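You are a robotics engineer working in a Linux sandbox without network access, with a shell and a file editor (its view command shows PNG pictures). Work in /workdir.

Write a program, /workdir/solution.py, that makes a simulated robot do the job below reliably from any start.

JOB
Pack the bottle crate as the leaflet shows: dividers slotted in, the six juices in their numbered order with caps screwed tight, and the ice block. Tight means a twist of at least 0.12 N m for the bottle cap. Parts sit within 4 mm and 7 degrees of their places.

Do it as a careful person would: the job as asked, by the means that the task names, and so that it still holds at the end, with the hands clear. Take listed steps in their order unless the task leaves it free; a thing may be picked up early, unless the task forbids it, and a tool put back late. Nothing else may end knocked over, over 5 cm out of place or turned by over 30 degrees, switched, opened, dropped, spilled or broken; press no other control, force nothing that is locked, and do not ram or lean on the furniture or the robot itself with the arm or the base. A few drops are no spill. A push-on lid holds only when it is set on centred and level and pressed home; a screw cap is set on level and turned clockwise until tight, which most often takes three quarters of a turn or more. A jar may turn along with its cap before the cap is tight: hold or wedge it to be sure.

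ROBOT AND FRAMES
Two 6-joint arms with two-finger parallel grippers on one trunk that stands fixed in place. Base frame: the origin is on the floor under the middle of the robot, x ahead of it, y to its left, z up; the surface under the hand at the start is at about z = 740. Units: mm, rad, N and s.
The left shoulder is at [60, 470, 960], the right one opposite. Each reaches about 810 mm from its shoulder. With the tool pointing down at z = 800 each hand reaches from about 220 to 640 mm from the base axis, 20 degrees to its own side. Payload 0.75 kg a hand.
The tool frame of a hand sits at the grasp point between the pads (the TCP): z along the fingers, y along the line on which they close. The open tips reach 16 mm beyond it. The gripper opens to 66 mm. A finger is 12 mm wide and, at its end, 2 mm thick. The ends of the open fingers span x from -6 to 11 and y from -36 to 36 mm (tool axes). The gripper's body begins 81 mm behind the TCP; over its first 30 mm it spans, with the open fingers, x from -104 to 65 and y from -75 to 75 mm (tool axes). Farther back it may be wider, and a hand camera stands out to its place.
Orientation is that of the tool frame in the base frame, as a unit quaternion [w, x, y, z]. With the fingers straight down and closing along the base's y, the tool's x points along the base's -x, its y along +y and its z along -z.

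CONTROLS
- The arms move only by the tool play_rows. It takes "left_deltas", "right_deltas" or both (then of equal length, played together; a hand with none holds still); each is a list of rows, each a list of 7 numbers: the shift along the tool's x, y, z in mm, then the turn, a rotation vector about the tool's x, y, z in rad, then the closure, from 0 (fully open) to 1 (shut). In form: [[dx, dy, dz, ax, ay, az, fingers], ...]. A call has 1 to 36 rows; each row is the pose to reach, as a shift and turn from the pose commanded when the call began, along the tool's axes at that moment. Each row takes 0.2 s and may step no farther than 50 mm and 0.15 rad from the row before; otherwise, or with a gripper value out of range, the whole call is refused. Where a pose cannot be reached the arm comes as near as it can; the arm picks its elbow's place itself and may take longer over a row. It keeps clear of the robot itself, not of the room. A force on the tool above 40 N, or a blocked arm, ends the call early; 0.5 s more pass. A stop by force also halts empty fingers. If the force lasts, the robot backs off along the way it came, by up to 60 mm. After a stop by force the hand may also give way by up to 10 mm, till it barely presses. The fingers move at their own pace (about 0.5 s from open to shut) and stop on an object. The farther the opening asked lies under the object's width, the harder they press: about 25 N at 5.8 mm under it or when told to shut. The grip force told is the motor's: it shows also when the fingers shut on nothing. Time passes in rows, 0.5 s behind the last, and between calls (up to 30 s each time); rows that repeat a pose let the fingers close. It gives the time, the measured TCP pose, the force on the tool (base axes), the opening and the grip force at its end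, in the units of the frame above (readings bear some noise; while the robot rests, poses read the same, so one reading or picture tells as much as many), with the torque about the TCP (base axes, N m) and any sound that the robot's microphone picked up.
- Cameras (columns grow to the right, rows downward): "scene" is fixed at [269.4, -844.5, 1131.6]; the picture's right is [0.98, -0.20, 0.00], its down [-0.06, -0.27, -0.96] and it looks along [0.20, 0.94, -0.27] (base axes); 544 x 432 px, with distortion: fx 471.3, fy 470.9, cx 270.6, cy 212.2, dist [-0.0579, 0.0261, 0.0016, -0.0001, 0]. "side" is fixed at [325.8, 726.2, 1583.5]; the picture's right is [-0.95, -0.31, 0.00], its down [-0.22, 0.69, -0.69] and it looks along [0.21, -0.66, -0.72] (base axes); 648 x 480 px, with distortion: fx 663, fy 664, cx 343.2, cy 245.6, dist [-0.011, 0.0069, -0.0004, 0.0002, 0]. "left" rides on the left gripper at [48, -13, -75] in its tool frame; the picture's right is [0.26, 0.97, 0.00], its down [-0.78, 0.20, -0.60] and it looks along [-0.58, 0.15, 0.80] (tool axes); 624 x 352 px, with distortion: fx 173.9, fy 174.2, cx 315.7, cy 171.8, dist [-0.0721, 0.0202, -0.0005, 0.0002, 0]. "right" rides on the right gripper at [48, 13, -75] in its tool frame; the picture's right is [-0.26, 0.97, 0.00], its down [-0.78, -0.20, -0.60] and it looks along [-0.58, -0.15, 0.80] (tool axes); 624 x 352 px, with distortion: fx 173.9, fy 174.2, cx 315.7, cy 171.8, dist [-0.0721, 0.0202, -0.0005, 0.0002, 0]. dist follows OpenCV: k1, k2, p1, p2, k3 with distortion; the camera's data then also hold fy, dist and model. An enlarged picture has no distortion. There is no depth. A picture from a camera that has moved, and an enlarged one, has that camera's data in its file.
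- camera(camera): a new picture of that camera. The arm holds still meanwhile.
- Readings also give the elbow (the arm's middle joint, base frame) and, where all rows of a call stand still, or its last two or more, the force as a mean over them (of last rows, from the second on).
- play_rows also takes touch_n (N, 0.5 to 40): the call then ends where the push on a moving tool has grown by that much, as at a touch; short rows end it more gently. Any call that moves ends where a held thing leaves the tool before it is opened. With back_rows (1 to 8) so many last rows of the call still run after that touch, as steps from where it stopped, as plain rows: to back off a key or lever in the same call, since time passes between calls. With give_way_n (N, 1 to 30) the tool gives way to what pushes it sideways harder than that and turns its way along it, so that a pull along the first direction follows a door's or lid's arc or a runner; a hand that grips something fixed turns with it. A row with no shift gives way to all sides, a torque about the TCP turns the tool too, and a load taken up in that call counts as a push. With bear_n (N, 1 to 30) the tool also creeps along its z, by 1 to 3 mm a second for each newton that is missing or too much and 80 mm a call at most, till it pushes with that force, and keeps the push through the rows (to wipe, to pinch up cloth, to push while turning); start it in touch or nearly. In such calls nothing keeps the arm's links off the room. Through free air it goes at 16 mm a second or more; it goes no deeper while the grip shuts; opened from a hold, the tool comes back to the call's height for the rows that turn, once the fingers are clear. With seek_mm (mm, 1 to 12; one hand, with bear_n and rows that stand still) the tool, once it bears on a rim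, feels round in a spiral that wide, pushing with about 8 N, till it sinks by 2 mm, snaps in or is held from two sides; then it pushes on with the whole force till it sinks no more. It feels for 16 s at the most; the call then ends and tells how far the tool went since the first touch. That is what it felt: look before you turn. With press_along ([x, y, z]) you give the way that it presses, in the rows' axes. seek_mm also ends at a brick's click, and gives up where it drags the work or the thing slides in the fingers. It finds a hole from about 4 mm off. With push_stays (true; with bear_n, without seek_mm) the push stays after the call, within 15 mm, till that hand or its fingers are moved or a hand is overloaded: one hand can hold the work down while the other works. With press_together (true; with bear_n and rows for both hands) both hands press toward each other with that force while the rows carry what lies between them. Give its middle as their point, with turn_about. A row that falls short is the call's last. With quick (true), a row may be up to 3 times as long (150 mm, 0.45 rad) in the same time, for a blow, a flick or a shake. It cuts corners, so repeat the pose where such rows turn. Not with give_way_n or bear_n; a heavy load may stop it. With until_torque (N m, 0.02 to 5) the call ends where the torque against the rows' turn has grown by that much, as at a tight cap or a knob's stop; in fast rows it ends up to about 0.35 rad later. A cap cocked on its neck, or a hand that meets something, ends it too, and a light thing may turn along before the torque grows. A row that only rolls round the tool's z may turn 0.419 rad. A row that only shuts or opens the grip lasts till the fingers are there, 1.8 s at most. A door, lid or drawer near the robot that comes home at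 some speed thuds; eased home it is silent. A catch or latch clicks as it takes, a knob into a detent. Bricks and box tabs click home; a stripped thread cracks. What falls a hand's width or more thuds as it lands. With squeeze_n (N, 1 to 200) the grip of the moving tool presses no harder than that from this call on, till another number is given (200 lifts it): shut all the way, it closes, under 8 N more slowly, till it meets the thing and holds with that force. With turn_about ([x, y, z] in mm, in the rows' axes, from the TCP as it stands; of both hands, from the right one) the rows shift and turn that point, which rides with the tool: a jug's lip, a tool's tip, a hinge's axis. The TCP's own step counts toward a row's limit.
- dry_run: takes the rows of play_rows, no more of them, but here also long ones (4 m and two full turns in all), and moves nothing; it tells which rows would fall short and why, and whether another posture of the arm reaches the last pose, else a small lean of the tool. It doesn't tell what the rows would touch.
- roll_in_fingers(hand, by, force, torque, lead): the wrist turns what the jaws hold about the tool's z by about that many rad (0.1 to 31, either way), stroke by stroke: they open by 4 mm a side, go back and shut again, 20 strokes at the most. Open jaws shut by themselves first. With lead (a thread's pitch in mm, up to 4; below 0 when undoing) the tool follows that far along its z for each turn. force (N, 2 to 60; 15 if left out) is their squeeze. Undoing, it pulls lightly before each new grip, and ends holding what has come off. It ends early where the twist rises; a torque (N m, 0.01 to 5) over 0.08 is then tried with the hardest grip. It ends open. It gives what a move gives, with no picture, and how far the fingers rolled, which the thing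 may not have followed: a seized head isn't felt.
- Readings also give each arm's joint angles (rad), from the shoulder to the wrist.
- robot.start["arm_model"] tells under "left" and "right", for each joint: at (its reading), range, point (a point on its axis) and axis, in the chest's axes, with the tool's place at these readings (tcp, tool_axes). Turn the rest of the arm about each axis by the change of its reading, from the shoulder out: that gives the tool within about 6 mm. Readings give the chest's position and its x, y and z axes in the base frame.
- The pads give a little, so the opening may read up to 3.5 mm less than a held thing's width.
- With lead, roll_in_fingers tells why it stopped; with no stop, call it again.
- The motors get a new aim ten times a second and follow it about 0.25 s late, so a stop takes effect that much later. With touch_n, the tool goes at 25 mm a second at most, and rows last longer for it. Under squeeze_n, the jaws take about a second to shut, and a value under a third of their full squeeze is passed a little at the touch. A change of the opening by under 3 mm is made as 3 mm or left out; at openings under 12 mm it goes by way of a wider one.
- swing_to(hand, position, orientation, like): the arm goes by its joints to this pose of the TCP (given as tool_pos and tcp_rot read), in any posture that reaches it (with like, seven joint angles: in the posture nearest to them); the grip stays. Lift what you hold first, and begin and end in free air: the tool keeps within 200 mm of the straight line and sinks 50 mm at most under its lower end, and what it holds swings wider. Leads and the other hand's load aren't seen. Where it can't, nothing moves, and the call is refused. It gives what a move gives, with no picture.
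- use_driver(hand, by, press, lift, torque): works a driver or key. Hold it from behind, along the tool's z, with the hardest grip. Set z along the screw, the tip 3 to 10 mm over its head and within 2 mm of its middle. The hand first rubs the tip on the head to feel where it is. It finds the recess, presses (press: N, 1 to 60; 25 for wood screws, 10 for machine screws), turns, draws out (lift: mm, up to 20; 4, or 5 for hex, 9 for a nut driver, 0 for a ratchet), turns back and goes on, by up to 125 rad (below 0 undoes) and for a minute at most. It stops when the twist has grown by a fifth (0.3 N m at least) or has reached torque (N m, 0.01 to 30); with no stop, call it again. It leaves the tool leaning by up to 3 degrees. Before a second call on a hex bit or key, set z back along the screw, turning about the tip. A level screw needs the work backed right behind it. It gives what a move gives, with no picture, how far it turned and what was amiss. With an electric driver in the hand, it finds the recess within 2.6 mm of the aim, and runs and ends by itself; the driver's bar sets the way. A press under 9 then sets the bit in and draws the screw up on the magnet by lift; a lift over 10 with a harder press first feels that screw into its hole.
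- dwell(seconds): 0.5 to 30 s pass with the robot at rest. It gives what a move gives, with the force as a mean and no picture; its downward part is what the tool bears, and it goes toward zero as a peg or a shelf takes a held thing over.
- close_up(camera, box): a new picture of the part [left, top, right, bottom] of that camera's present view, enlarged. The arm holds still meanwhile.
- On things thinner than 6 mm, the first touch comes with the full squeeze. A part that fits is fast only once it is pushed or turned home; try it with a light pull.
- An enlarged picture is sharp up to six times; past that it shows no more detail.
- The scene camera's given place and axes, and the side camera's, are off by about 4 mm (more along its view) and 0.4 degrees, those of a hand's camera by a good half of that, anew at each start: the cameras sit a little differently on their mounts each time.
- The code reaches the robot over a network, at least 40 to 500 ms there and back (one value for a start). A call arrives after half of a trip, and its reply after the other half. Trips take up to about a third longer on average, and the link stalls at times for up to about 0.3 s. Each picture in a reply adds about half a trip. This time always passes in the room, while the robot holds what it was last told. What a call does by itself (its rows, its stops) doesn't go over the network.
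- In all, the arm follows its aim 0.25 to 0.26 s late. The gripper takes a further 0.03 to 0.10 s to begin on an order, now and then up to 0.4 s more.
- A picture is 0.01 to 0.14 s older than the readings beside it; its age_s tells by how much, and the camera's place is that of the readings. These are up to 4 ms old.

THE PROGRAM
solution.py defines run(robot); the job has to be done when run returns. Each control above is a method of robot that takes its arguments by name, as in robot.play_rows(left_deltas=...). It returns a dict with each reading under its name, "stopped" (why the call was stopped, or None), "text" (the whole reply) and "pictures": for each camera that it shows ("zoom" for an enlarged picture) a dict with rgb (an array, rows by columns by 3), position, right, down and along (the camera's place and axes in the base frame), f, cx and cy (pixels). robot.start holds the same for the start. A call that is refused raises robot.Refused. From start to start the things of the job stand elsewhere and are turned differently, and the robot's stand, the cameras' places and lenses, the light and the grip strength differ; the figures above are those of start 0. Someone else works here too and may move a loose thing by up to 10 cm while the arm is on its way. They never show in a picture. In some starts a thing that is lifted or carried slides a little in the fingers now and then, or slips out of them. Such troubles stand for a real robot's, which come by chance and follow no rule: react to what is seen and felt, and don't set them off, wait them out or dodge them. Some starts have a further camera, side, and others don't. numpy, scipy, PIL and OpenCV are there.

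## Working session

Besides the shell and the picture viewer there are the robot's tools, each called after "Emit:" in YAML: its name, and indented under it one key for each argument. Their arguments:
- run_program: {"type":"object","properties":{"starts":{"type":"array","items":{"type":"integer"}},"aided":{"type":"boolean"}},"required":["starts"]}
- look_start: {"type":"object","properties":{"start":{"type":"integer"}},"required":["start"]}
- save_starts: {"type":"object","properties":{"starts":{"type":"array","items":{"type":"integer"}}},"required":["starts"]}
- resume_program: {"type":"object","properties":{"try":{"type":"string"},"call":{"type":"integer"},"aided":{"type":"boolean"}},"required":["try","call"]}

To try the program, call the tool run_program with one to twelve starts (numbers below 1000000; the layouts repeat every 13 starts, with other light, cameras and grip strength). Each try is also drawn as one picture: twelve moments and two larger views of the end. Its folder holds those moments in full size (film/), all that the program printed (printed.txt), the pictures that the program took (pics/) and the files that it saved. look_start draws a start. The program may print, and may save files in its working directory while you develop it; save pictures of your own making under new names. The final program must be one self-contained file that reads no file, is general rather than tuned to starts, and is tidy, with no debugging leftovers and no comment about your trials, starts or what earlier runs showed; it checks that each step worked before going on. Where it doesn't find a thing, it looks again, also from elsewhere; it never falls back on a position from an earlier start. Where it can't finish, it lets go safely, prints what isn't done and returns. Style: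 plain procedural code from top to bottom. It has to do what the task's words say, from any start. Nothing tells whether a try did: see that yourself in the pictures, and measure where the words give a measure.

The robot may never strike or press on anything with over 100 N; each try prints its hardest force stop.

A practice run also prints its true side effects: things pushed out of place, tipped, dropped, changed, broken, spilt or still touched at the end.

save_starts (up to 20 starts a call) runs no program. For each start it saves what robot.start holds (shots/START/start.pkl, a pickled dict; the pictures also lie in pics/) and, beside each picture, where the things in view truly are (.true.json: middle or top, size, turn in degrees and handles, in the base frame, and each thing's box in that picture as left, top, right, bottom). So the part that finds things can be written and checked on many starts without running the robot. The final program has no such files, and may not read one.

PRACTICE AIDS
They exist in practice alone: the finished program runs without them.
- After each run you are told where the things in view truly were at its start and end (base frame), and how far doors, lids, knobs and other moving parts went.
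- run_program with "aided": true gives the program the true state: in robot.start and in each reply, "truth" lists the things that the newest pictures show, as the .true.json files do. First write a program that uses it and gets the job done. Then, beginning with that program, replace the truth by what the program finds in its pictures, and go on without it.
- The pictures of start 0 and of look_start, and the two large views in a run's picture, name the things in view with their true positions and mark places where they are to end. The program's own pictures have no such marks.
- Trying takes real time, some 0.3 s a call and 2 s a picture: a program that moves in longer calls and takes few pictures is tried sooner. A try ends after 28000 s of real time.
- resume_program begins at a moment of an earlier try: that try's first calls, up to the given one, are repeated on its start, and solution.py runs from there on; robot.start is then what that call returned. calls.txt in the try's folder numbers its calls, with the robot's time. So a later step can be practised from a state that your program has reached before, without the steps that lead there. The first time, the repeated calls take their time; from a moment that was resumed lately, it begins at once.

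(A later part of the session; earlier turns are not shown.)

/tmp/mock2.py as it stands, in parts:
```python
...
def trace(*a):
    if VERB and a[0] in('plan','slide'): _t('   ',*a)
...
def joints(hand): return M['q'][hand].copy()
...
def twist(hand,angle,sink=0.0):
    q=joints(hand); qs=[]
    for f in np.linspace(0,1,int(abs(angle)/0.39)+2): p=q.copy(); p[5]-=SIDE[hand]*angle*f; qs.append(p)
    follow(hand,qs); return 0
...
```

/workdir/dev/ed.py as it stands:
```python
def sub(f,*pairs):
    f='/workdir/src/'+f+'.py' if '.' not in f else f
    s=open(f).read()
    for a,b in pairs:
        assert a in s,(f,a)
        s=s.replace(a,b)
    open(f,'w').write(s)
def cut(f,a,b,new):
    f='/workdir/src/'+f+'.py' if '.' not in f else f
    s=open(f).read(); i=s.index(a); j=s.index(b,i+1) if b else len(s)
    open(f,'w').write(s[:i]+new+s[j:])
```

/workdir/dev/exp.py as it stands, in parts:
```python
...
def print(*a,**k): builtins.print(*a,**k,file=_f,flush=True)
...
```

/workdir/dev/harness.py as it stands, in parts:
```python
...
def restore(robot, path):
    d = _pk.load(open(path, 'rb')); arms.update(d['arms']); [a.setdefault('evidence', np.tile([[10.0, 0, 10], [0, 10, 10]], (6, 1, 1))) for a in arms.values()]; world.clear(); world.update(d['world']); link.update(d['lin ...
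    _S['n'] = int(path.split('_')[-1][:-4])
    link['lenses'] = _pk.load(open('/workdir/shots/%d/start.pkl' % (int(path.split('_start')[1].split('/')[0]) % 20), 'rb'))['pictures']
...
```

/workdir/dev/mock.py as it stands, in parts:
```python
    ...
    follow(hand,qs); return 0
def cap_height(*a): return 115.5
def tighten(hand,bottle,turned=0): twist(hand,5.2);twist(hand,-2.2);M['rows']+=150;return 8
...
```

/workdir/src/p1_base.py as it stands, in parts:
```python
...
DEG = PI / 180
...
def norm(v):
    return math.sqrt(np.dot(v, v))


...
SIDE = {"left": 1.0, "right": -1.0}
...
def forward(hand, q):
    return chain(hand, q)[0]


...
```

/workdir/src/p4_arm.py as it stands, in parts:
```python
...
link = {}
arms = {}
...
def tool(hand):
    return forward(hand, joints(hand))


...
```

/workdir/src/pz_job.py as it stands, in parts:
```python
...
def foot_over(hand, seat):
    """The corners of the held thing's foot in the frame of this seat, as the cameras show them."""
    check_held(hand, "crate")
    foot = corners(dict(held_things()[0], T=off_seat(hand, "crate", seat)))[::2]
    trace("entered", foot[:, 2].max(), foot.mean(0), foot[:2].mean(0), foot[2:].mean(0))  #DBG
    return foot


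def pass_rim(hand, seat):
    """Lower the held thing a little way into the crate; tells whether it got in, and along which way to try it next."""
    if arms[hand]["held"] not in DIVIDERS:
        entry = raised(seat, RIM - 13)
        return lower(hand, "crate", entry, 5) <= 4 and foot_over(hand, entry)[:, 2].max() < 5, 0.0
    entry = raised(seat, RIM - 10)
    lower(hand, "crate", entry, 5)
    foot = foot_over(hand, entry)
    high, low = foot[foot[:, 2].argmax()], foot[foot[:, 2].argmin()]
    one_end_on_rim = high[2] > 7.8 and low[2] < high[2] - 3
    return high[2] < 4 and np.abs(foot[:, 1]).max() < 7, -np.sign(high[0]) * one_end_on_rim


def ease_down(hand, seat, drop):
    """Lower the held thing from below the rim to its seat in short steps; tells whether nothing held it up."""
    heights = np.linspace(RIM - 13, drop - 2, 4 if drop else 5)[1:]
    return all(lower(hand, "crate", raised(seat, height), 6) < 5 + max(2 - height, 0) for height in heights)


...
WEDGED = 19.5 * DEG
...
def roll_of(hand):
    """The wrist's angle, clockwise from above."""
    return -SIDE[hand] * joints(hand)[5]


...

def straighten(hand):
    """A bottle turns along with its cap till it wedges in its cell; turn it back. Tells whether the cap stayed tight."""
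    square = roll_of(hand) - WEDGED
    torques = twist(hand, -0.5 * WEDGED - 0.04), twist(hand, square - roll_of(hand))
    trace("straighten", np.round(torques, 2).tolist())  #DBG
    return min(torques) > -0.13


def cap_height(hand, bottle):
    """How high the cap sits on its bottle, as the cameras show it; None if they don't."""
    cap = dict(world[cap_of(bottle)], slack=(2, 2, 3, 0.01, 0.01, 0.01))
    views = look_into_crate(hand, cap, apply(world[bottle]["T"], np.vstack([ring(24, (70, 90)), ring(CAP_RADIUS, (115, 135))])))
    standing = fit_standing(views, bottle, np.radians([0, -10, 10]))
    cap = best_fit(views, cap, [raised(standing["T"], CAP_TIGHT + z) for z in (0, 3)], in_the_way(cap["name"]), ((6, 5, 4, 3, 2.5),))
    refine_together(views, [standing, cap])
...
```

```bash
cd /workdir; cat dev/yaws3.py; python3 dev/yaws3.py 045 046 047 2>&1 | head -90
```

```text
import re,sys,glob
for d in sorted(sum([glob.glob('/workdir/runs/%s_*'%a) for a in sys.argv[1:]],[])):
    out=[]
    for l in open(d+'/out.txt'):
        m=re.findall(r'TRUE \[([^\]]*)\] y(-?[\d.]+) t(\d+) err \[([^\]]*)\] (-?[\d.]+)',l)
        if ' held cap' in l: on=m
        if ' tight ' in l: turned=l.split()[4]
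        if ' capped ' in l and len(m)==3 and len(on)==2:
            w=lambda a:(a+45)%90-45
            true=w(float(m[1][1])-float(m[2][1]))
            ok=all(sum(float(x)**2 for x in k[3].split())<150 for k in (on[0],m[0]))
            rel=((float(on[0][1])-float(on[1][1]))-(float(m[0][1])-float(m[1][1])))%360
            if ok: out.append('b%s %2.0f %s %3.0f |'%(l.split()[5],true,turned[:3],rel))
    print(d[-7:],' '.join(out))
start47 b3  0 10. 224 | b1  0 8.3  91 | b2  0 8.3  90 | b4  0 8.4  90 | b5 -2 8.4  91 |
start48 b4  1 8.3  90 | b3 -1 13.   6 | b1  0 8.3  90 | b2  0 8.4  90 | b5 -1 8.6  90 |
start49 b1  0 8.3  89 | b2  1 8.2  91 | b3  0 8.3  91 | b6  1 8.3  90 | b5  0 8.3  90 |
start50 b2  0 8.3  90 | b4  0 8.3  90 | b3  0 8.3  91 | b5 -1 8.4  90 | b6  1 8.3  89 |
start51 b2  0 8.3  91 | b3  1 8.2  89 | b4  0 8.3  89 | b5  0 8.3  90 | b6  2 8.5  90 |
start55 b2  2 8.2  90 | b3  0 8.3  90 | b5  0 8.4  90 | b6  0 8.3  90 | b1  0 8.2  90 |
start56 b5 -5 8.3  85 | b6  1 8.3  90 | b1  0 8.3  90 | b4  0 8.4  91 | b3 -1 8.3  90 |
start59 b1  0 8.4  90 | b4  0 8.3  91 | b2 -2 8.3  90 | b3  1 8.4  90 | b5  1 8.3  90 |
start52 b3  1 8.4  86 | b4  0 8.3  90 | b6 -1 8.3  90 | b1  0 8.3  90 | b2  0 8.3  90 |
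start53 b1  1 8.3  90 | b4  0 8.3  90 | b5 -8 8.6  84 | b6  0 8.4  89 | b3 -1 8.5  89 |
start54 b2 -6 8.3  85 | b3 -1 8.3  89 | b6  1 8.2  89 | b1  2 8.3  93 | b4  3 8.2  91 |
start57 b3  1 8.3  91 | b4  3 8.2  90 | b6  0 8.3  90 | b1 -1 8.3  90 | b2  0 8.3  90 |
```

```bash
cd /workdir; for d in runs/04[5-7]_*; do echo $d; grep -E " tight | straighten | capped " $d/out.txt | python3 -c "
import sys,re
for l in sys.stdin:
    if ' tight ' in l: t=re.search(r'\[(.*?)\]',l)[1].split(',')[-4:]
    if ' straighten ' in l: s=re.search(r'\[(.*?)\]',l)[1]
    if ' capped ' in l:
        m=re.findall(r'TRUE \[([^\]]*)\] y(-?[\d.]+)',l); w=lambda a:(a+45)%90-45
        print('  b'+l.split()[5],''.join(t),'|',s,'| yaw', round(w(float(m[1][1])-float(m[2][1]))) if len(m)==3 else None)
"; done 2>&1 | grep -v "yaw [01]$" | grep -v "yaw -1$"; grep -E " tight | straighten " runs/047_start57/out.txt | cut -c1-200
```

```text
runs/045_start47
  b5  0.15 0.21 0.24 0.36 | 0.01, -0.04 | yaw -2
runs/045_start48
runs/045_start49
runs/045_start50
runs/046_start51
  b6  0.23 0.25 0.24 0.31 | 0.0, -0.06 | yaw 2
runs/046_start55
  b2  0.21 0.24 0.25 0.21 | -0.02, -0.03 | yaw 2
runs/046_start56
  b5  0.1 0.22 0.24 0.48 | -0.0, -0.01 | yaw -5
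  b2  0.03 0.13 0.22 0.28 | -0.07, -0.08 | yaw 2
runs/046_start59
  b2  0.18 0.22 0.27 0.41 | -0.04, -0.06 | yaw -2
runs/047_start52
  b5  0.22 0.24 0.27 0.37 | -0.05, -0.03 | yaw -8
runs/047_start53
  b5  0.19 0.19 0.24 0.36 | -0.01, -0.04 | yaw -8
runs/047_start54
  b2  0.11 0.21 0.26 0.49 | -0.01, 0.02 | yaw -6
  b1  0.07 0.23 0.21 0.41 | -0.03, -0.05 | yaw 2
  b4  0.07 0.12 0.24 0.36 | -0.01, -0.05 | yaw 3
runs/047_start57
  b4  0.21 0.24 0.24 0.35 | -0.01, -0.07 | yaw 3
#540 t880 c180 tight 8.30 [0.0, 0.06, 0.03, 0.07, 0.08, 0.09, 0.06, 0.05, 0.1, 0.07, 0.24, 0.25, 0.29] z 880.94 [2.3, 3.7, 0.4]
#542 t882 c180 straighten [0.01, -0.01]
#594 t962 c191 tight 8.40 [0.0, 0.04, 0.05, 0.06, 0.04, 0.06, 0.07, 0.07, 0.06, 0.12, 0.23, 0.23, 0.24, 0.38] z 880.61 [3.9, 5.5, -0.9]
#596 t964 c191 straighten [0.02, 0.0]
#650 t1061 c201 tight 8.20 [0.0, 0.04, 0.06, 0.03, 0.04, 0.05, 0.06, 0.03, 0.01, 0.17, 0.21, 0.24, 0.24, 0.35] z 881.05 [-1.7, 1.2, 3.6]
#652 t1064 c201 straighten [-0.01, -0.07]
#705 t1156 c211 tight 8.30 [0.0, 0.05, 0.08, 0.03, 0.07, 0.06, 0.07, 0.05, 0.04, 0.11, 0.21, 0.25, 0.41] z 883.74 [4.5, 4.9, -0.1]
#707 t1159 c211 straighten [0.02, -0.03]
#761 t1247 c221 tight 8.30 [0.0, 0.05, 0.04, 0.03, 0.05, 0.0, 0.04, 0.07, 0.03, 0.12, 0.23, 0.25, 0.48] z 878.83 [-0.3, -3.9, 2.5]
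#763 t1250 c221 straighten [-0.1, -0.07]
#817 t1329 c230 tight 8.30 [0.0, 0.07, 0.06, 0.09, 0.03, 0.02, 0.05, 0.07, 0.07, 0.06, 0.21, 0.26, 0.35] z 881.90 [0.1, -1.1, -0.3]
#819 t1331 c230 straighten [0.01, -0.02]
```

```bash
cd /workdir; cat dev/harness.py; cat dev/t13.py; cat build.py; grep -nE " tight | straighten " runs/047_start54/out.txt | cut -c1-100 | head -3; ls runs/047_start54/state_*
```

```text
# ================= development harness
import pickle as _pk, time as _tm, traceback as _tb, os as _os, json as _js
np.set_printoptions(precision=1, suppress=True, linewidth=200)
_out = open('out.txt', 'w')
_S = dict(n=0, truth=None, pics=0)
def _fmt(a):
    if isinstance(a, float): return '%.2f' % a
    if isinstance(a, np.ndarray) and a.shape == (4, 4): return '<%.1f %.1f %.1f y%.1f t%.1f>' % (*a[:3, 3], yaw_of(a) / DEG, min(tilt_of(a), PI - tilt_of(a)) / DEG)
    return str(a)
def trace(*a):
    print('#%d t%.0f c%.0f' % (_S['n'], link.get('now', {}).get('t', 0), _tm.process_time()), *[_fmt(x) for x in a], file=_out, flush=True)
class _Proxy:
    def __init__(s, r): s._r = r; s.start = r.start; s.Refused = r.Refused
    def __getattr__(s, k):
        f = getattr(s._r, k)
        def g(**kw):
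            _S['n'] += 1
            r = f(**kw)
            if r.get('truth'): _S['truth'] = r['truth']
            if r.get('stopped'): trace('STOPPED', k, r['stopped'])
            for key in r:
                if 'sound' in key: trace('SOUND', r[key])
            return r
        return g
def checkpoint(tag):
    _pk.dump(dict(arms=arms, world=world, link={k: v for k, v in link.items() if k not in ('robot', 'now', 'views', 'lenses')}), open('state_%d.pkl' % _S['n'], 'wb'))
    trace('CHECKPOINT', tag)
def restore(robot, path):
    d = _pk.load(open(path, 'rb')); arms.update(d['arms']); [a.setdefault('evidence', np.tile([[10.0, 0, 10], [0, 10, 10]], (6, 1, 1))) for a in arms.values()]; world.clear(); world.update(d['world']); link.update(d['link']); link.update(robot=robot, now=robot.start); link['clutter'] = None if isinstance(link['clutter'], np.ndarray) else link['clutter']
    _S['n'] = int(path.split('_')[-1][:-4])
    link['lenses'] = _pk.load(open('/workdir/shots/%d/start.pkl' % (int(path.split('_start')[1].split('/')[0]) % 20), 'rb'))['pictures']
def draw(view, things, others=()):
    img = (255 * (view['rgb'] / 255.) ** 0.7).astype(np.uint8)
    oo = [t for t in things if t['kind'] in SOLIDS] + [o for o in others if all(o.get('name') != t.get('name') for t in things)]
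    for t in things:
        e = seen_edges(view, t, oo)
        if len(e):
            for x, y in project_edges(view, t['T'], e)[2].round().astype(int): img[y, x] = (0, 255, 0) if t['kind'] in ('crate', 'rack', 'cap') else (255, 0, 255)
    return img
def show(tag, views, things, others=()):
    _S['pics'] += 1
    ims = [draw(v, things, others) for v in views]; h = max(i.shape[0] for i in ims)
    cv2.imwrite('o%03d_%d_%s.jpg' % (_S['pics'], _S['n'], tag.replace(' ', '')), np.hstack([np.pad(i, ((0, h - i.shape[0]), (0, 0), (0, 0))) for i in ims])[..., ::-1], [1, 92])
def keep(tag, obj):
    def slim(o):
        if isinstance(o, dict): return {k: slim(v) for k, v in o.items() if k not in ('gradients', 'colours') and not isinstance(k, tuple)}
        if isinstance(o, (list, tuple)): return type(o)(slim(v) for v in o)
        return o
    _pk.dump(slim(obj), open('k_%d_%s.pkl' % (_S['n'], tag.replace(' ', '')), 'wb'))
_KIND = {'bottle crate': 'crate', 'long divider': 'long', 'short divider': 'short', 'ice block': 'ice', 'juice bottle': 'bottle', 'bottle cap': 'cap'}
def truth_error(thing):
    L = _S['truth'] or []
    L = [t for t in (L['things'] if isinstance(L, dict) else L) if _KIND.get(t['name']) == thing['kind']]
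    if not L: return ''
    c = apply(thing['T'], (0, 0, HEIGHT[thing['kind']] / 2)); t = min(L, key=lambda t: norm(c - t['centre']))
    return 'TRUE %s y%s t%s err %s %.1f' % (t['centre'], t['yaw'], t['tilt'], c - t['centre'], wrap(yaw_of(thing['T']) / DEG - t['yaw'], 90 if thing['kind'] == 'bottle' else 180))
_REC = []
def record(*a):
    import sys
    _REC.append((_S['n'], [sys._getframe(k).f_code.co_name for k in (2, 3, 4)], arms[a[0]]['held'], link['now'][a[0] + '_contact_force']) + a)
_run = run
def run(robot):
    robot = _Proxy(robot); _S['truth'] = robot.start.get('truth')
    try:
        dev_run(robot)
    except Exception:
        trace('EXC', _tb.format_exc()); print('EXC', _tb.format_exc()[-300:])
    trace('END'); _pk.dump(_REC, open('rec.pkl', 'wb'))
def dev_run(robot): _run(robot)
START=int(_os.getcwd().split('_start')[1])
def resume(robot, run, call): restore(robot, '/workdir/runs/%s_start%d/state_%d.pkl' % (run, START, call))
def dev_run(robot):
    connect(robot)
    def tell(tag):
        t=link['now']['text']
        print(tag, [l for l in t.split('\n') if not l.startswith(('left_','right_','t:','chest'))], {k:v for k,v in link['now'].items() if not k.startswith(('left_','right_','chest')) and k not in ('text','pictures','truth')})
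    hand='left'
    q0=np.array([1.322,0.933,1.088,-0.701,0.392,0.908]); T0=forward(hand,q0)
    make_room(hand,[q0])
    travel('right',resting_pose('right'),False)
    travel(hand,raised(T0,160),False); tell('above')
    slide(hand,T0,15); tell('down'); print(joints(hand).round(2).tolist())
    slide(hand,backed(T0,45),15); tell('backed'); print(joints(hand).round(2).tolist(), inverse(hand,backed(T0,45)).round(2).tolist())
    slide(hand,raised(T0,160),15); tell('up'); print(joints(hand).round(2).tolist(), inverse(hand,raised(T0,160)).round(2).tolist())
    play(hand,[shift(500,0,0)@raised(T0,160)]); tell('far'); print(tool(hand)[:3,3])
    play(hand,[raised(T0,160)]); tell('back'); print(tool(hand)[:3,3], raised(T0,160)[:3,3])
import glob,sys,re
src=''.join(open(f).read() for f in sorted(glob.glob('/workdir/src/p*.py')))
if len(sys.argv)>1 and sys.argv[1]=='final':
    src=''.join(l for l in src.splitlines(True) if '#DBG' not in l)
else:
    src+=open('/workdir/dev/harness.py').read()
    if len(sys.argv)>1: src+=open(sys.argv[1]).read()
compile(src,'solution.py','exec')
open('/workdir/solution.py','w').write(src);print(len(src.splitlines()),'lines')
330:#571 t775 c171 tight 8.30 [0.0, 0.05, 0.0, 0.05, 0.03, 0.05, 0.07, 0.07, 0.04, 0.11, 0.21, 0.26,
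331:#573 t777 c171 straighten [-0.01, 0.02]
357:#622 t845 c181 tight 8.30 [0.0, 0.07, 0.03, 0.05, 0.05, 0.01, 0.06, 0.09, 0.1, 0.13, 0.17, 0.18,
runs/047_start54/state_154.pkl
runs/047_start54/state_196.pkl
runs/047_start54/state_230.pkl
runs/047_start54/state_278.pkl
runs/047_start54/state_318.pkl
runs/047_start54/state_364.pkl
runs/047_start54/state_409.pkl
runs/047_start54/state_43.pkl
runs/047_start54/state_461.pkl
runs/047_start54/state_525.pkl
runs/047_start54/state_579.pkl
runs/047_start54/state_630.pkl
runs/047_start54/state_687.pkl
runs/047_start54/state_742.pkl
runs/047_start54/state_795.pkl
runs/047_start54/state_854.pkl
runs/047_start54/state_936.pkl
```

```bash
cd /workdir; cat src/p4_arm.py
```

```text
# ---------------------------------------------------------------- moving the arms
# The motors' readings differ from the true joint angles by an "offset" per joint. The joints
# also sag and stick, so every command is set ahead of the wanted angles by that much.

MOUNT = {"left": pose(rot([-0.5436, -0.4197, 1.2653]), [47.46, -12.39, -74.52]),
         "right": pose(rot([-0.4477, -0.5841, 1.7595]), [47.29, 12.31, -75.47])}
MASS = {"bottle": 0.22, "ice": 0.17, "long": 0.02, "short": 0.02, "cap": 0.0}
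STALL_LOAD = 12.0

link = {}
arms = {}
world = {}


def connect(robot):
    link.update(robot=robot, now=robot.start, lenses=robot.start["pictures"], clutter=None)
    world.clear()
    for hand in SIDE:
        aim = pose(Rotation.from_quat(np.roll(robot.start[hand + "_tcp_rot"], -1)).as_matrix(), robot.start[hand + "_tool_pos"])
        arms[hand] = dict(offset=np.zeros(6), mount=MOUNT[hand], aim=aim, aim_known=False, closure=0.0, held=None, grip=None,
                          evidence=np.tile([[10.0, 0, 10], [0, 10, 10]], (6, 1, 1)))


def call(control, **arguments):
    try:
        link["now"] = getattr(link["robot"], control)(**arguments)
    except link["robot"].Refused as refusal:
        raise Trouble(f"{control} was refused: {refusal}") from None
    return link["now"]


def width(hand):
    return link["now"][hand + "_width"]


def joints(hand):
    """True joint angles: the readings, sharpened by the finer reading of the tool's place, and their offsets."""
    q = np.delete(np.array(link["now"][hand + "_joint angles"], float), 2)
    p = forward(hand, q)[:3, 3]
    J = np.array([(forward(hand, q + d)[:3, 3] - p) / 1e-4 for d in 1e-4 * np.eye(6)]).T
    return q + J.T @ np.linalg.solve(J @ J.T + 1e4 * np.eye(3), link["now"][hand + "_tool_pos"] - p) + arms[hand]["offset"]


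def tool(hand):
    return forward(hand, joints(hand))


def joint_loads(hand, q, name):
    """The torques (N m) of the weights about the shoulder and the elbow, with this thing or none in the hand."""
    T, elbow, wrist = chain(hand, q)
    out = np.append((wrist - SHOULDER[hand])[:2], 0)
    weights = ((0.88, elbow), (0.4, wrist), (0.9, wrist + 70 * T[:3, 2]), (MASS[world[name]["kind"]] if name else 0.0, T[:3, 3]))
    return [9.81e-3 * sum(m * (p - o) @ out / norm(out) for m, p in weights) for o in (SHOULDER[hand], elbow)]


def too_heavy(hand, T, name):
    return joint_loads(hand, inverse(hand, T, np.inf), name)[0] > STALL_LOAD - 0.9


def usual_sag_and_friction(hand, q):
    """By how much each joint hangs under its load, and by how much it trails either way."""
    shoulder_load, elbow_load = joint_loads(hand, q, arms[hand]["held"])
    return np.array([[0, 2.55 * shoulder_load, 2.1 * elbow_load, 0, 1.5, 0],
                     [1.5, 1.5 * shoulder_load, 1.6 * max(elbow_load, 1.0), 3, 3, 2.5]]) / 1000


def sag_and_friction(hand, q):
    evidence = arms[hand]["evidence"]
    return usual_sag_and_friction(hand, q) * np.linalg.solve(evidence[..., :2], evidence[..., 2:])[..., 0].T


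def learn(hand, command, way):
    """Note where the joints came to rest after going that way, to scale their sag and friction by it."""
    q = joints(hand)
    sag, friction = usual_sag_and_friction(hand, q)
    row = np.c_[sag, -way * friction, q - arms[hand]["offset"] - command] * np.abs(way)[:, None] / 0.003
    arms[hand]["evidence"] += row[:, :2, None] * row[:, None]


def play(hand, aims, **options):
    """Send commanded poses as rows; tells why the arm was stopped, or None."""
    arm, poses = arms[hand], []
    for aim in aims:
        last = poses[-1] if poses else arm["aim"]
        only_rolls = np.allclose(aim[:3, 2:], last[:3, 2:], 0, 1e-7)
        n = int(max(norm(aim[:3, 3] - last[:3, 3]) / 48, angle_between(aim, last) / (0.4 if only_rolls else 0.122))) + 1
        poses += [between(last, aim, (i + 1) / n) for i in range(n)]
    while poses:
        first = arm["aim"]
        count = next((i for i, T in enumerate(poses) if i == 36 or angle_between(first, T) > 2.7), len(poses))
        part, poses = poses[:count], poses[count:]
        steps = [inv(first) @ T for T in part]
        rows = [[*map(float, D[:3, 3]), *map(float, rotvec(D)), arm["closure"]] for D in steps]
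        reply = call("play_rows", **{hand + "_deltas": rows}, **options)
        short = next((key for key in reply if "out of reach" in key), None)
        arm["aim"] = part[-1]
        if reply["stopped"] or short:
            trace("SHORT" if short else "STOP", short and reply[short])  #DBG
            for side in SIDE:
                arms[side].update(aim=forward(side, joints(side) - arms[side]["offset"]), aim_known=False)
                if short or side != hand:
                    fix_aim(side)
            return reply["stopped"] or short
    return None


def in_short_steps(hand, q, path):
    """The same path with steps that the elbow and the shoulder, which rises slowly under load, keep up with."""
    for goal in path:
        spare = np.clip((STALL_LOAD - joint_loads(hand, q, arms[hand]["held"])[0]) / 2.2, 0.3, 1) if goal[1] < q[1] else 1
        yield from np.linspace(q, goal, int(np.abs((goal - q)[1:3] / (0.075 * spare, 0.14)).max()) + 2)[1:]
        q = goal


def follow(hand, path, free=True):
    """Lead the arm through these true joint angles, through free air or against something."""
    arm, q, aims = arms[hand], joints(hand), []
    sag, friction = sag_and_friction(hand, q)
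    aimed = inverse(hand, arm["aim"], np.inf)
    pull = np.zeros(6) if aimed is None else aimed + arm["offset"] - q + sag
    lead = np.clip(pull / friction, -1, 1)
    unexplained = (pull - lead * friction) * ((path[-1] - q) * lead > 0) * (free and len(path) == 1)
    way = np.zeros(6)
    for goal in in_short_steps(hand, q, path):
        lead, way, q = np.clip(lead + (goal - q) / 0.0015, -1, 1), np.clip(way + (goal - q) / 0.008, -1, 1), goal
        sag, friction = sag_and_friction(hand, q)
        command = q - arm["offset"] - sag + lead * friction + unexplained
        command[2] = max(command[2], BEND + 0.1)
        aims.append(forward(hand, command))
    before = joints(hand)  #DBG
    stopped = play(hand, aims)
    record(hand, before, q, command, lead, sag, friction, joints(hand), arm["offset"], free)  #DBG
    if free and not stopped and np.abs(joints(hand) - q).max() < 0.025:
        learn(hand, command, np.trunc(way))
    return stopped


def fix_aim(hand):
    """After a stop the commanded poses are only guessed; a swing on the spot makes one known again."""
    arm, q = arms[hand], joints(hand)
    if not arm["aim_known"]:
        q = q - arm["offset"] - sag_and_friction(hand, q)[0]
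        aim = forward(hand, q)
        call("swing_to", hand=hand, position=aim[:3, 3].tolist(), like=np.insert(q, 2, 0).tolist(),
             orientation=np.roll(Rotation.from_matrix(aim[:3, :3]).as_quat(), 1).tolist())
        arm.update(aim=aim, aim_known=True)


def slide(hand, goal, step=25.0, free=True):
    """Move the tool on a straight line."""
    start = tool(hand)
    n = int(max(norm(goal[:3, 3] - start[:3, 3]) / step, angle_between(start, goal) / 0.09)) + 1
    path = [inverse(hand, between(start, goal, (i + 1) / n), REACH + 5) for i in range(n)]
    if any(q is None for q in path):
        raise Trouble(f"the {hand} arm does not reach")
    return follow(hand, path, free)


def settle(hand, goal, within=0.8, tries=3):
    """Nudge the tool to the goal; a joint that stuck and then jumped earns two more tries."""
    for allowed in [within] * tries + [3.0] * 2:
        if norm(tool(hand)[:3, 3] - goal[:3, 3]) > allowed or angle_between(tool(hand), goal) > (0.008 if allowed == within else 0.03):
            slide(hand, goal)


def set_fingers(hand, opening, **options):
    arms[hand]["closure"] = float(np.clip(1 - opening / OPENING, 0, 1))
    play(hand, [arms[hand]["aim"]], **options)
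    return width(hand)


# ---------------------------------------------------------------- taking pictures

def camera_pose(hand, q):
    return forward(hand, q) @ arms[hand]["mount"]


def hand_blocks(hand, eye_pose):
    return inv(eye_pose) @ tool(hand), np.vstack([finger_blocks(width(hand)), HAND_BODY])


def zoom(hand, box):
    """An undistorted view of that part of a hand camera's picture."""
    picture = link["robot"].close_up(camera=hand, box=[int(v) for v in box])["pictures"]["zoom"]
    u, _, vt = np.linalg.svd(np.array([picture["right"], picture["down"], picture["along"]], float).T)
    read = inverse(hand, pose(u @ vt, picture["position"]) @ inv(MOUNT[hand]), np.inf)
    T = camera_pose(hand, read + arms[hand]["offset"])
    return dict(rgb=picture["rgb"], f=picture["f"], c=np.array([picture["cx"], picture["cy"]]), T=T, believed=T, hand=hand, read=read,
                slack=CALIBRATED, hands=[(inv(arms[hand]["mount"]), finger_blocks(width(hand))), hand_blocks(OTHER[hand], T)])


def zoom_on(hand, points, margin=12.0):
    """A view that holds these points, with a margin in mm round them."""
    lens = link["lenses"][hand]
    size = np.array(lens["rgb"].shape[1::-1])
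    Y = apply(inv(camera_pose(hand, joints(hand))), points)
    Y[:, 2] = np.maximum(Y[:, 2], 40)
    x = np.clip(Y[:, :2] / Y[:, 2:], -1.6, 1.6)
    r2 = (x * x).sum(1, keepdims=True)
    u = x * (1 + lens["dist"][0] * r2 + lens["dist"][1] * r2 * r2) * lens["f"] + (lens["cx"], lens["cy"])
    pad = margin * lens["f"] / Y[:, 2:]
    low, high = (u - pad).min(0), (u + pad).max(0)
    half = size / 2 * np.clip(((high - low) / size).max(), 1 / 6, 0.7)
    middle = np.clip((low + high) / 2, half, size - half)
    return zoom(hand, [*(middle - half), *(middle + half)])


def corners(thing):
    low, high = SOLIDS[thing["kind"]][:, 0].min(0), SOLIDS[thing["kind"]][:, 1].max(0)
    return apply(thing["T"], [(x, y, z) for x in (low[0], high[0]) for y in (low[1], high[1]) for z in (low[2], high[2])])


def looking_at(hand, point, heading, lean, distance, roll=0.0):
    """The tool pose that has the point in the part of the picture that the fingers leave free."""
    T = tool_at((0, 0, 0), heading, lean) @ upright(0, 0, 0, roll)
    return shift(*(np.asarray(point) - apply(T @ arms[hand]["mount"], distance * np.array([0, -0.45, 0.89])))) @ T
```

```bash
cd /workdir; sed -n 322,334p runs/047_start54/out.txt | cut -c1-260; sed -n 569,575p runs/047_start54/calls.txt; cat > dev/t14.py <<'E'
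START=int(_os.getcwd().split('_start')[1])
def dev_run(robot):
    restore(robot,'/workdir/runs/047_start54/state_579.pkl')
    hand=min(SIDE,key=lambda h:tool(h)[2,3])
    arms[hand].update(aim=forward(hand,joints(hand)-arms[hand]['offset']),closure=1.0)
    r0=roll_of(hand)
    def tell(tag):
        L=robot.close_up(camera=hand,box=[150,60,480,250])['truth']; L=L['things'] if isinstance(L,dict) else L
        p=tool(hand)[:3,3]
        near=lambda nm:min((t for t in L if t['name']==nm),key=lambda t:norm((p-t['centre'])[:2]),default=dict(centre=0,yaw=0,tilt=0))
        print(tag,'roll %.1f'%((roll_of(hand)-r0)/DEG),'M',link['now'][hand+'_moment'][2],*[(t['centre'],t['yaw'],t['tilt']) for t in (near('bottle cap'),near('juice bottle'))],near('bottle crate')['yaw'])
    tell('tight')
    for a in (-0.21,-0.13,0.29,-0.21,-0.08,0.29,-0.05,-0.05,-0.05,-0.05,-0.05,-0.05,-0.05,-0.05):
        tell('%.2f %.2f'%(a,twist(hand,a)))
E
python3 build.py dev/t14.py
```

```text
#548 t746 c168 stage [0.8 2.1 2.8] low [ 0.5 -0.8 -0. ]
#548 t746 c168 hooked [0.8 2.1 2.8] [-4.4, -7.2, 3.5]
#549 t746 c170 refind crate right <326.1 -58.3 740.9 y-81.3 t0.1> 0.85 55 moved [0.4 0.6 0.9] TRUE [325.0, -60.0, 773.0] y-81.0 t0 err [1.1 1.7 0.9] -0.3
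#549 t746 c170 own (0.85, 55, array([-0.5,  0.5, -0.2]))
#550 t746 c170 held cap 1 [0.92, 0.71] 2 in hand [-0.4  0.   0.7] [-0.  0.  0.] TRUE [297.0, -45.0, 873.0] y103.0 t1 err [0.2 1.  1.5] 47.4 TRUE [296.0, -45.0, 810.0] y-171.0 t1 err [0.4 0.2 1.6] 4.3
#550 t746 c170 sits [ 0.7  0.1 -0.4] 0.73
#562 t764 c170 centred [-0.5  0.   0.2]
#563 t766 c170 shut cap 1 31.40 32.80
#571 t775 c171 tight 8.30 [0.0, 0.05, 0.0, 0.05, 0.03, 0.05, 0.07, 0.07, 0.04, 0.11, 0.21, 0.26, 0.49] z 882.20 [-1.4, -1.3, 0.6]
#573 t777 c171 straighten [-0.01, 0.02]
#578 t781 c172 own (0.87, 360, array([ 0.1, -1. ,  0.9]))
#579 t781 c173 capped bottle 2 2 116.10 0.95 0.73 TRUE [295.0, -47.0, 869.0] y12.0 t0 err [-0.1  0.7  2.7] 79.9 TRUE [295.0, -47.0, 810.0] y-177.0 t0 err [-0.3  0.4  1.6] -2.8 TRUE [325.0, -60.0, 773.0] y-81.0 t0 err [0.1 1.  1.3] -0.0
#579 t781 c173 CHECKPOINT cap 1
569 773.1 s play_rows
570 774.2 s play_rows
571 775.1 s play_rows
572 776.1 s play_rows
573 777.1 s play_rows
574 778.0 s play_rows
575 778.8 s play_rows
2628 lines
```

Emit:
resume_program:
  try: "047_start54"
  call: 571
  aided: true

```text
start 54: the program ran to its end; ended at 790 s after 29 calls; force stops 0; side effects: day cap3 is still touched; picture: runs/048_start54/film.png
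truly, at the start (base frame, mm): bottle crate middle [536.0, -14.0, 773.0], turned -95.0 degrees; long divider middle [697.0, -311.0, 775.0], turned -85.0 degrees; short divider middle [626.0, -318.0, 775.0], turned -85.0 degrees; short divider middle [662.0, -314.0, 775.0], turned -85.0 degrees; ice block middle [643.0, -13.0, 784.0], turned 93.0 degrees; juice bottle middle [398.0, 60.0, 804.0], turned -39.0 degrees; juice bottle middle [452.0, 237.0, 804.0], turned -104.0 degrees; juice bottle middle [272.0, 223.0, 804.0], turned -147.0 degrees; juice bottle middle [670.0, 170.0, 804.0], turned -76.0 degrees; juice bottle middle [550.0, 174.0, 804.0], turned 97.0 degrees; juice bottle middle [667.0, 91.0, 804.0], turned 104.0 degrees; bottle cap middle [507.0, -185.0, 748.0], turned -84.0 degrees; bottle cap middle [339.0, -266.0, 748.0], turned 26.0 degrees; bottle cap middle [423.0, -181.0, 748.0], turned -77.0 degrees; bottle cap middle [315.0, -148.0, 748.0], turned -50.0 degrees; bottle cap middle [362.0, -77.0, 748.0], turned -27.0 degrees
truly, at the end (base frame, mm): bottle crate middle [325.0, -60.0, 773.0], turned -81.0 degrees; long divider middle [323.0, -44.0, 775.0], turned -81.0 degrees; short divider middle [327.0, -72.0, 775.0], turned -171.0 degrees; short divider middle [319.0, -16.0, 775.0], turned -171.0 degrees; ice block middle [643.0, -13.0, 784.0], turned 93.0 degrees; juice bottle middle [288.0, 9.0, 810.0], turned -78.0 degrees; juice bottle middle [297.0, -48.0, 813.0], turned -170.0 degrees; juice bottle middle [302.0, -102.0, 810.0], turned -171.0 degrees; juice bottle middle [341.0, 14.0, 810.0], turned -83.0 degrees; juice bottle middle [349.0, -40.0, 810.0], turned 102.0 degrees; juice bottle middle [358.0, -94.0, 810.0], turned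 94.0 degrees; bottle cap middle [507.0, -185.0, 748.0], turned -84.0 degrees; bottle cap middle [339.0, -266.0, 748.0], turned 26.0 degrees; bottle cap middle [423.0, -181.0, 748.0], turned -77.0 degrees; bottle cap middle [297.0, -48.0, 872.0], turned 14.0 degrees; bottle cap middle [471.0, -259.0, 748.0], turned -23.0 degrees
tight roll 0.0 M 0.46 ([296.0, -48.0, 870.0], -8.0, 0) ([296.0, -48.0, 811.0], 168.0, 0) -81.0
-0.21 -0.30 roll -8.4 M -0.06 ([296.0, -48.0, 870.0], 0.0, 0) ([296.0, -48.0, 811.0], 170.0, 0) -81.0
-0.13 -0.22 roll -16.4 M 0.01 ([297.0, -49.0, 871.0], 8.0, 0) ([296.0, -49.0, 811.0], 178.0, 0) -81.0
0.29 -0.02 roll -1.3 M 0.19 ([296.0, -48.0, 871.0], -7.0, 0) ([296.0, -48.0, 811.0], 169.0, 0) -81.0
-0.21 -0.24 roll -11.5 M 0.02 ([296.0, -48.0, 871.0], 3.0, 0) ([296.0, -48.0, 812.0], 179.0, 0) -81.0
-0.08 -0.26 roll -16.1 M -0.01 ([297.0, -48.0, 871.0], 8.0, 0) ([297.0, -48.0, 812.0], -176.0, 0) -81.0
0.29 0.01 roll -1.4 M 0.24 ([295.0, -48.0, 871.0], -7.0, 0) ([296.0, -48.0, 812.0], 169.0, 0) -81.0
-0.05 -0.25 roll -2.3 M 0.0 ([295.0, -48.0, 871.0], -6.0, 0) ([295.0, -48.0, 812.0], 170.0, 0) -81.0
-0.05 -0.26 roll -5.2 M -0.01 ([296.0, -48.0, 871.0], -3.0, 0) ([296.0, -48.0, 812.0], 173.0, 0) -81.0
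-0.05 -0.23 roll -8.3 M 0.0 ([296.0, -48.0, 871.0], 0.0, 0) ([296.0, -48.0, 812.0], 176.0, 0) -81.0
-0.05 -0.22 roll -11.3 M 0.0 ([297.0, -48.0, 871.0], 3.0, 0) ([297.0, -48.0, 812.0], 179.0, 0) -81.0
-0.05 -0.21 roll -13.9 M 0.06 ([297.0, -48.0, 872.0], 6.0, 0) ([297.0, -48.0, 812.0], -179.0, 0) -81.0
-0.05 -0.21 roll -17.1 M 0.01 ([297.0, -48.0, 872.0], 9.0, 0) ([297.0, -48.0, 812.0], -175.0, 0) -81.0
-0.05 -0.26 roll -19.5 M -0.01 ([297.0, -49.0, 872.0], 11.0, 0) ([297.0, -49.0, 812.0], -173.0, 0) -81.0
-0.05 -0.23 roll -22.7 M -0.01 ([297.0, -49.0, 872.0], 14.0, 0) ([297.0, -49.0, 813.0], -170.0, 0) -81.0
```

```bash
cd /workdir; python3 - <<'E'
exec(open('dev/ed.py').read())
cut('pz_job','def straighten(hand):','def cap_height','''def straighten(hand):
    """A bottle turns along with its cap till it wedges in its cell; turn it back. Tells whether the cap stayed tight.

    Freeing a bottle that is wedged hard can ease its cap, so the cap is first turned home once more, gently.
    """
    wedged = roll_of(hand)
    twist(hand, -WEDGED)
    again = twist(hand, wedged - roll_of(hand))
    torques = twist(hand, -0.5 * WEDGED - 0.04), twist(hand, wedged - WEDGED - roll_of(hand))
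    trace("straighten", np.round((again, *torques), 2).tolist())  #DBG
    return min(torques) > -0.13


''')
sub('pz_job',("""< 5 + max(2 - height, 0) for height in heights)""","""< (9 if height == heights[-1] else 5) for height in heights)"""),
 ("""foot_over(hand, entry)[:, 2].max() < 5, 0.0""","""foot_over(hand, entry)[:, 2].max() < 8, 0.0"""))
E
python3 build.py
```

```text
2619 lines
```

Emit:
run_program:
  starts: [58,72,60,61]
  aided: true

```text
start 58: the program ran to its end; ended at 1660 s after 891 calls; force stops 0; side effects: none; picture: runs/049_start58/film.png
truly, at the start (base frame, mm): bottle crate middle [514.0, -11.0, 773.0], turned -97.0 degrees; long divider middle [617.0, -205.0, 775.0], turned -84.0 degrees; short divider middle [545.0, -212.0, 775.0], turned -84.0 degrees; short divider middle [581.0, -208.0, 775.0], turned -84.0 degrees; ice block middle [690.0, -344.0, 784.0], turned -163.0 degrees; juice bottle middle [550.0, 184.0, 804.0], turned -98.0 degrees; juice bottle middle [335.0, 71.0, 804.0], turned 160.0 degrees; juice bottle middle [335.0, 151.0, 804.0], turned 62.0 degrees; juice bottle middle [447.0, 189.0, 804.0], turned 128.0 degrees; juice bottle middle [614.0, 271.0, 804.0], turned -143.0 degrees; juice bottle middle [633.0, 182.0, 804.0], turned 7.0 degrees; bottle cap middle [408.0, -103.0, 748.0], turned 0.0 degrees; bottle cap middle [352.0, -30.0, 748.0], turned -36.0 degrees; bottle cap middle [325.0, -213.0, 748.0], turned 11.0 degrees; bottle cap middle [640.0, 74.0, 748.0], turned 156.0 degrees; bottle cap middle [461.0, -304.0, 748.0], turned -134.0 degrees
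truly, at the end (base frame, mm): bottle crate middle [302.0, -43.0, 773.0], turned -98.0 degrees; long divider middle [304.0, -27.0, 775.0], turned -98.0 degrees; short divider middle [301.0, -55.0, 775.0], turned 172.0 degrees; short divider middle [308.0, 0.0, 775.0], turned 172.0 degrees; ice block middle [291.0, -128.0, 790.0], turned -9.0 degrees; juice bottle middle [285.0, 32.0, 810.0], turned -98.0 degrees; juice bottle middle [275.0, -25.0, 810.0], turned 172.0 degrees; juice bottle middle [270.0, -78.0, 810.0], turned 82.0 degrees; juice bottle middle [340.0, 24.0, 810.0], turned 83.0 degrees; juice bottle middle [332.0, -29.0, 810.0], turned 172.0 degrees; juice bottle middle [326.0, -88.0, 810.0], turned -9.0 degrees; bottle cap middle [326.0, -88.0, 869.0], turned 65.0 degrees; bottle cap middle [270.0, -78.0, 869.0], turned 28.0 degrees; bottle cap middle [332.0, -29.0, 869.0], turned 103.0 degrees; bottle cap middle [340.0, 24.0, 869.0], turned -124.0 degrees; bottle cap middle [285.0, 32.0, 869.0], turned -36.0 degrees
Setback: the bottle 1 was held up: left hand out of reach, approached as far as the arm can.
The crate is packed.

start 72: the program ran to its end; ended at 1023 s after 638 calls; force stops 1, the hardest at 45 N; side effects: none; picture: runs/049_start72/film.png
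truly, at the start (base frame, mm): bottle crate middle [530.0, 160.0, 773.0], turned -90.0 degrees; long divider middle [649.0, -65.0, 775.0], turned -64.0 degrees; short divider middle [584.0, -97.0, 775.0], turned -64.0 degrees; short divider middle [617.0, -81.0, 775.0], turned -64.0 degrees; ice block middle [675.0, 262.0, 784.0], turned 79.0 degrees; juice bottle middle [536.0, 340.0, 804.0], turned -28.0 degrees; juice bottle middle [532.0, 437.0, 804.0], turned 145.0 degrees; juice bottle middle [349.0, 129.0, 804.0], turned 120.0 degrees; juice bottle middle [330.0, 439.0, 804.0], turned 62.0 degrees; juice bottle middle [639.0, 106.0, 804.0], turned -67.0 degrees; juice bottle middle [353.0, 261.0, 804.0], turned 22.0 degrees; bottle cap middle [466.0, 14.0, 748.0], turned 22.0 degrees; bottle cap middle [370.0, -206.0, 748.0], turned -102.0 degrees; bottle cap middle [655.0, -231.0, 748.0], turned 61.0 degrees; bottle cap middle [421.0, 171.0, 748.0], turned -168.0 degrees; bottle cap middle [372.0, 62.0, 748.0], turned 84.0 degrees
truly, at the end (base frame, mm): bottle crate middle [312.0, -31.0, 773.0], turned -74.0 degrees; long divider middle [309.0, -16.0, 775.0], turned -74.0 degrees; short divider middle [501.0, -139.0, 775.0], turned -86.0 degrees; short divider middle [416.0, -241.0, 750.0], turned -85.0 degrees; ice block middle [675.0, 262.0, 784.0], turned 79.0 degrees; juice bottle middle [536.0, 340.0, 804.0], turned -28.0 degrees; juice bottle middle [532.0, 437.0, 804.0], turned 145.0 degrees; juice bottle middle [276.0, 216.0, 804.0], turned 131.0 degrees; juice bottle middle [330.0, 439.0, 804.0], turned 62.0 degrees; juice bottle middle [639.0, 106.0, 804.0], turned -67.0 degrees; juice bottle middle [353.0, 261.0, 804.0], turned 22.0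 degrees; bottle cap middle [273.0, -182.0, 748.0], turned 111.0 degrees; bottle cap middle [369.0, -206.0, 748.0], turned -103.0 degrees; bottle cap middle [655.0, -231.0, 748.0], turned 61.0 degrees; bottle cap middle [432.0, 336.0, 748.0], turned -168.0 degrees; bottle cap middle [313.0, 336.0, 748.0], turned 125.0 degrees
Setback: the short b was not seen in the fingers.
Setback: the short b was held up: right hand out of reach, approached as far as the arm can.
Setback: the short b was held up: right hand out of reach, approached as far as the arm can.
Setback: the short b was held up: right hand out of reach, approached as far as the arm can.
Setback: the short b was held up: right hand out of reach, approached as far as the arm can.
Not done: the short b is not in the crate; the short a is not in the crate; the bottle 1 is not in the crate; the bottle 2 is not in the crate; the bottle 3 is not in the crate; the bottle 4 is not in the crate; the bottle 5 is not in the crate; the bottle 6 is not in the crate; the ice is not in the crate; the bottle 1 has no tight cap; the bottle 2 has no tight cap; the bottle 3 has no tight cap; the bottle 4 has no tight cap; the bottle 5 has no tight cap; the bottle 6 has no tight cap; the rack is not back in its place.

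start 60: the program ran to its end; ended at 1352 s after 918 calls; force stops 0; side effects: none; picture: runs/049_start60/film.png
truly, at the start (base frame, mm): bottle crate middle [517.0, -5.0, 773.0], turned -95.0 degrees; long divider middle [602.0, -311.0, 775.0], turned -73.0 degrees; short divider middle [533.0, -333.0, 775.0], turned -73.0 degrees; short divider middle [568.0, -322.0, 775.0], turned -73.0 degrees; ice block middle [510.0, -173.0, 784.0], turned -16.0 degrees; juice bottle middle [478.0, 196.0, 804.0], turned -129.0 degrees; juice bottle middle [341.0, 181.0, 804.0], turned 55.0 degrees; juice bottle middle [347.0, 81.0, 804.0], turned -97.0 degrees; juice bottle middle [607.0, 187.0, 804.0], turned 88.0 degrees; juice bottle middle [391.0, 261.0, 804.0], turned 24.0 degrees; juice bottle middle [682.0, 242.0, 804.0], turned 141.0 degrees; bottle cap middle [278.0, -189.0, 748.0], turned 95.0 degrees; bottle cap middle [432.0, -279.0, 748.0], turned -59.0 degrees; bottle cap middle [439.0, -357.0, 748.0], turned 84.0 degrees; bottle cap middle [626.0, 39.0, 748.0], turned 76.0 degrees; bottle cap middle [636.0, -114.0, 748.0], turned 70.0 degrees
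truly, at the end (base frame, mm): bottle crate middle [301.0, -37.0, 773.0], turned -95.0 degrees; long divider middle [302.0, -21.0, 775.0], turned -95.0 degrees; short divider middle [300.0, -49.0, 775.0], turned -5.0 degrees; short divider middle [305.0, 8.0, 775.0], turned -5.0 degrees; ice block middle [292.0, -120.0, 790.0], turned -5.0 degrees; juice bottle middle [281.0, 39.0, 810.0], turned 176.0 degrees; juice bottle middle [276.0, -17.0, 810.0], turned 84.0 degrees; juice bottle middle [269.0, -74.0, 810.0], turned -95.0 degrees; juice bottle middle [335.0, 32.0, 810.0], turned 84.0 degrees; juice bottle middle [330.0, -24.0, 810.0], turned -6.0 degrees; juice bottle middle [327.0, -78.0, 810.0], turned 85.0 degrees; bottle cap middle [269.0, -74.0, 869.0], turned -69.0 degrees; bottle cap middle [276.0, -17.0, 869.0], turned 36.0 degrees; bottle cap middle [281.0, 39.0, 869.0], turned -160.0 degrees; bottle cap middle [335.0, 32.0, 869.0], turned 69.0 degrees; bottle cap middle [330.0, -24.0, 869.0], turned 103.0 degrees
The crate is packed.

start 61: the program ran to its end; ended at 1720 s after 953 calls; force stops 0; side effects: none; picture: runs/049_start61/film.png
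truly, at the start (base frame, mm): bottle crate middle [516.0, 124.0, 773.0], turned -84.0 degrees; long divider middle [662.0, -64.0, 775.0], turned -85.0 degrees; short divider middle [590.0, -71.0, 775.0], turned -85.0 degrees; short divider middle [626.0, -68.0, 775.0], turned -85.0 degrees; ice block middle [655.0, 164.0, 784.0], turned -77.0 degrees; juice bottle middle [539.0, 344.0, 804.0], turned -123.0 degrees; juice bottle middle [635.0, 352.0, 804.0], turned 32.0 degrees; juice bottle middle [716.0, 426.0, 804.0], turned 12.0 degrees; juice bottle middle [608.0, 439.0, 804.0], turned 134.0 degrees; juice bottle middle [441.0, 314.0, 804.0], turned 116.0 degrees; juice bottle middle [271.0, 260.0, 804.0], turned 128.0 degrees; bottle cap middle [342.0, 178.0, 748.0], turned 116.0 degrees; bottle cap middle [237.0, -40.0, 748.0], turned 68.0 degrees; bottle cap middle [319.0, 60.0, 748.0], turned 43.0 degrees; bottle cap middle [514.0, -162.0, 748.0], turned -69.0 degrees; bottle cap middle [386.0, 90.0, 748.0], turned 14.0 degrees
truly, at the end (base frame, mm): bottle crate middle [343.0, -16.0, 773.0], turned -69.0 degrees; long divider middle [337.0, -1.0, 775.0], turned -69.0 degrees; short divider middle [347.0, -28.0, 775.0], turned -159.0 degrees; short divider middle [327.0, 26.0, 775.0], turned -159.0 degrees; ice block middle [369.0, -95.0, 790.0], turned -159.0 degrees; juice bottle middle [292.0, 42.0, 810.0], turned -159.0 degrees; juice bottle middle [312.0, -10.0, 810.0], turned 21.0 degrees; juice bottle middle [331.0, -62.0, 810.0], turned -69.0 degrees; juice bottle middle [344.0, 61.0, 810.0], turned 112.0 degrees; juice bottle middle [363.0, 7.0, 810.0], turned 110.0 degrees; juice bottle middle [383.0, -43.0, 810.0], turned 110.0 degrees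; bottle cap middle [292.0, 42.0, 869.0], turned 160.0 degrees; bottle cap middle [383.0, -43.0, 869.0], turned 4.0 degrees; bottle cap middle [331.0, -62.0, 869.0], turned 97.0 degrees; bottle cap middle [363.0, 7.0, 869.0], turned 18.0 degrees; bottle cap middle [344.0, 61.0, 869.0], turned 78.0 degrees
The crate is packed.
```

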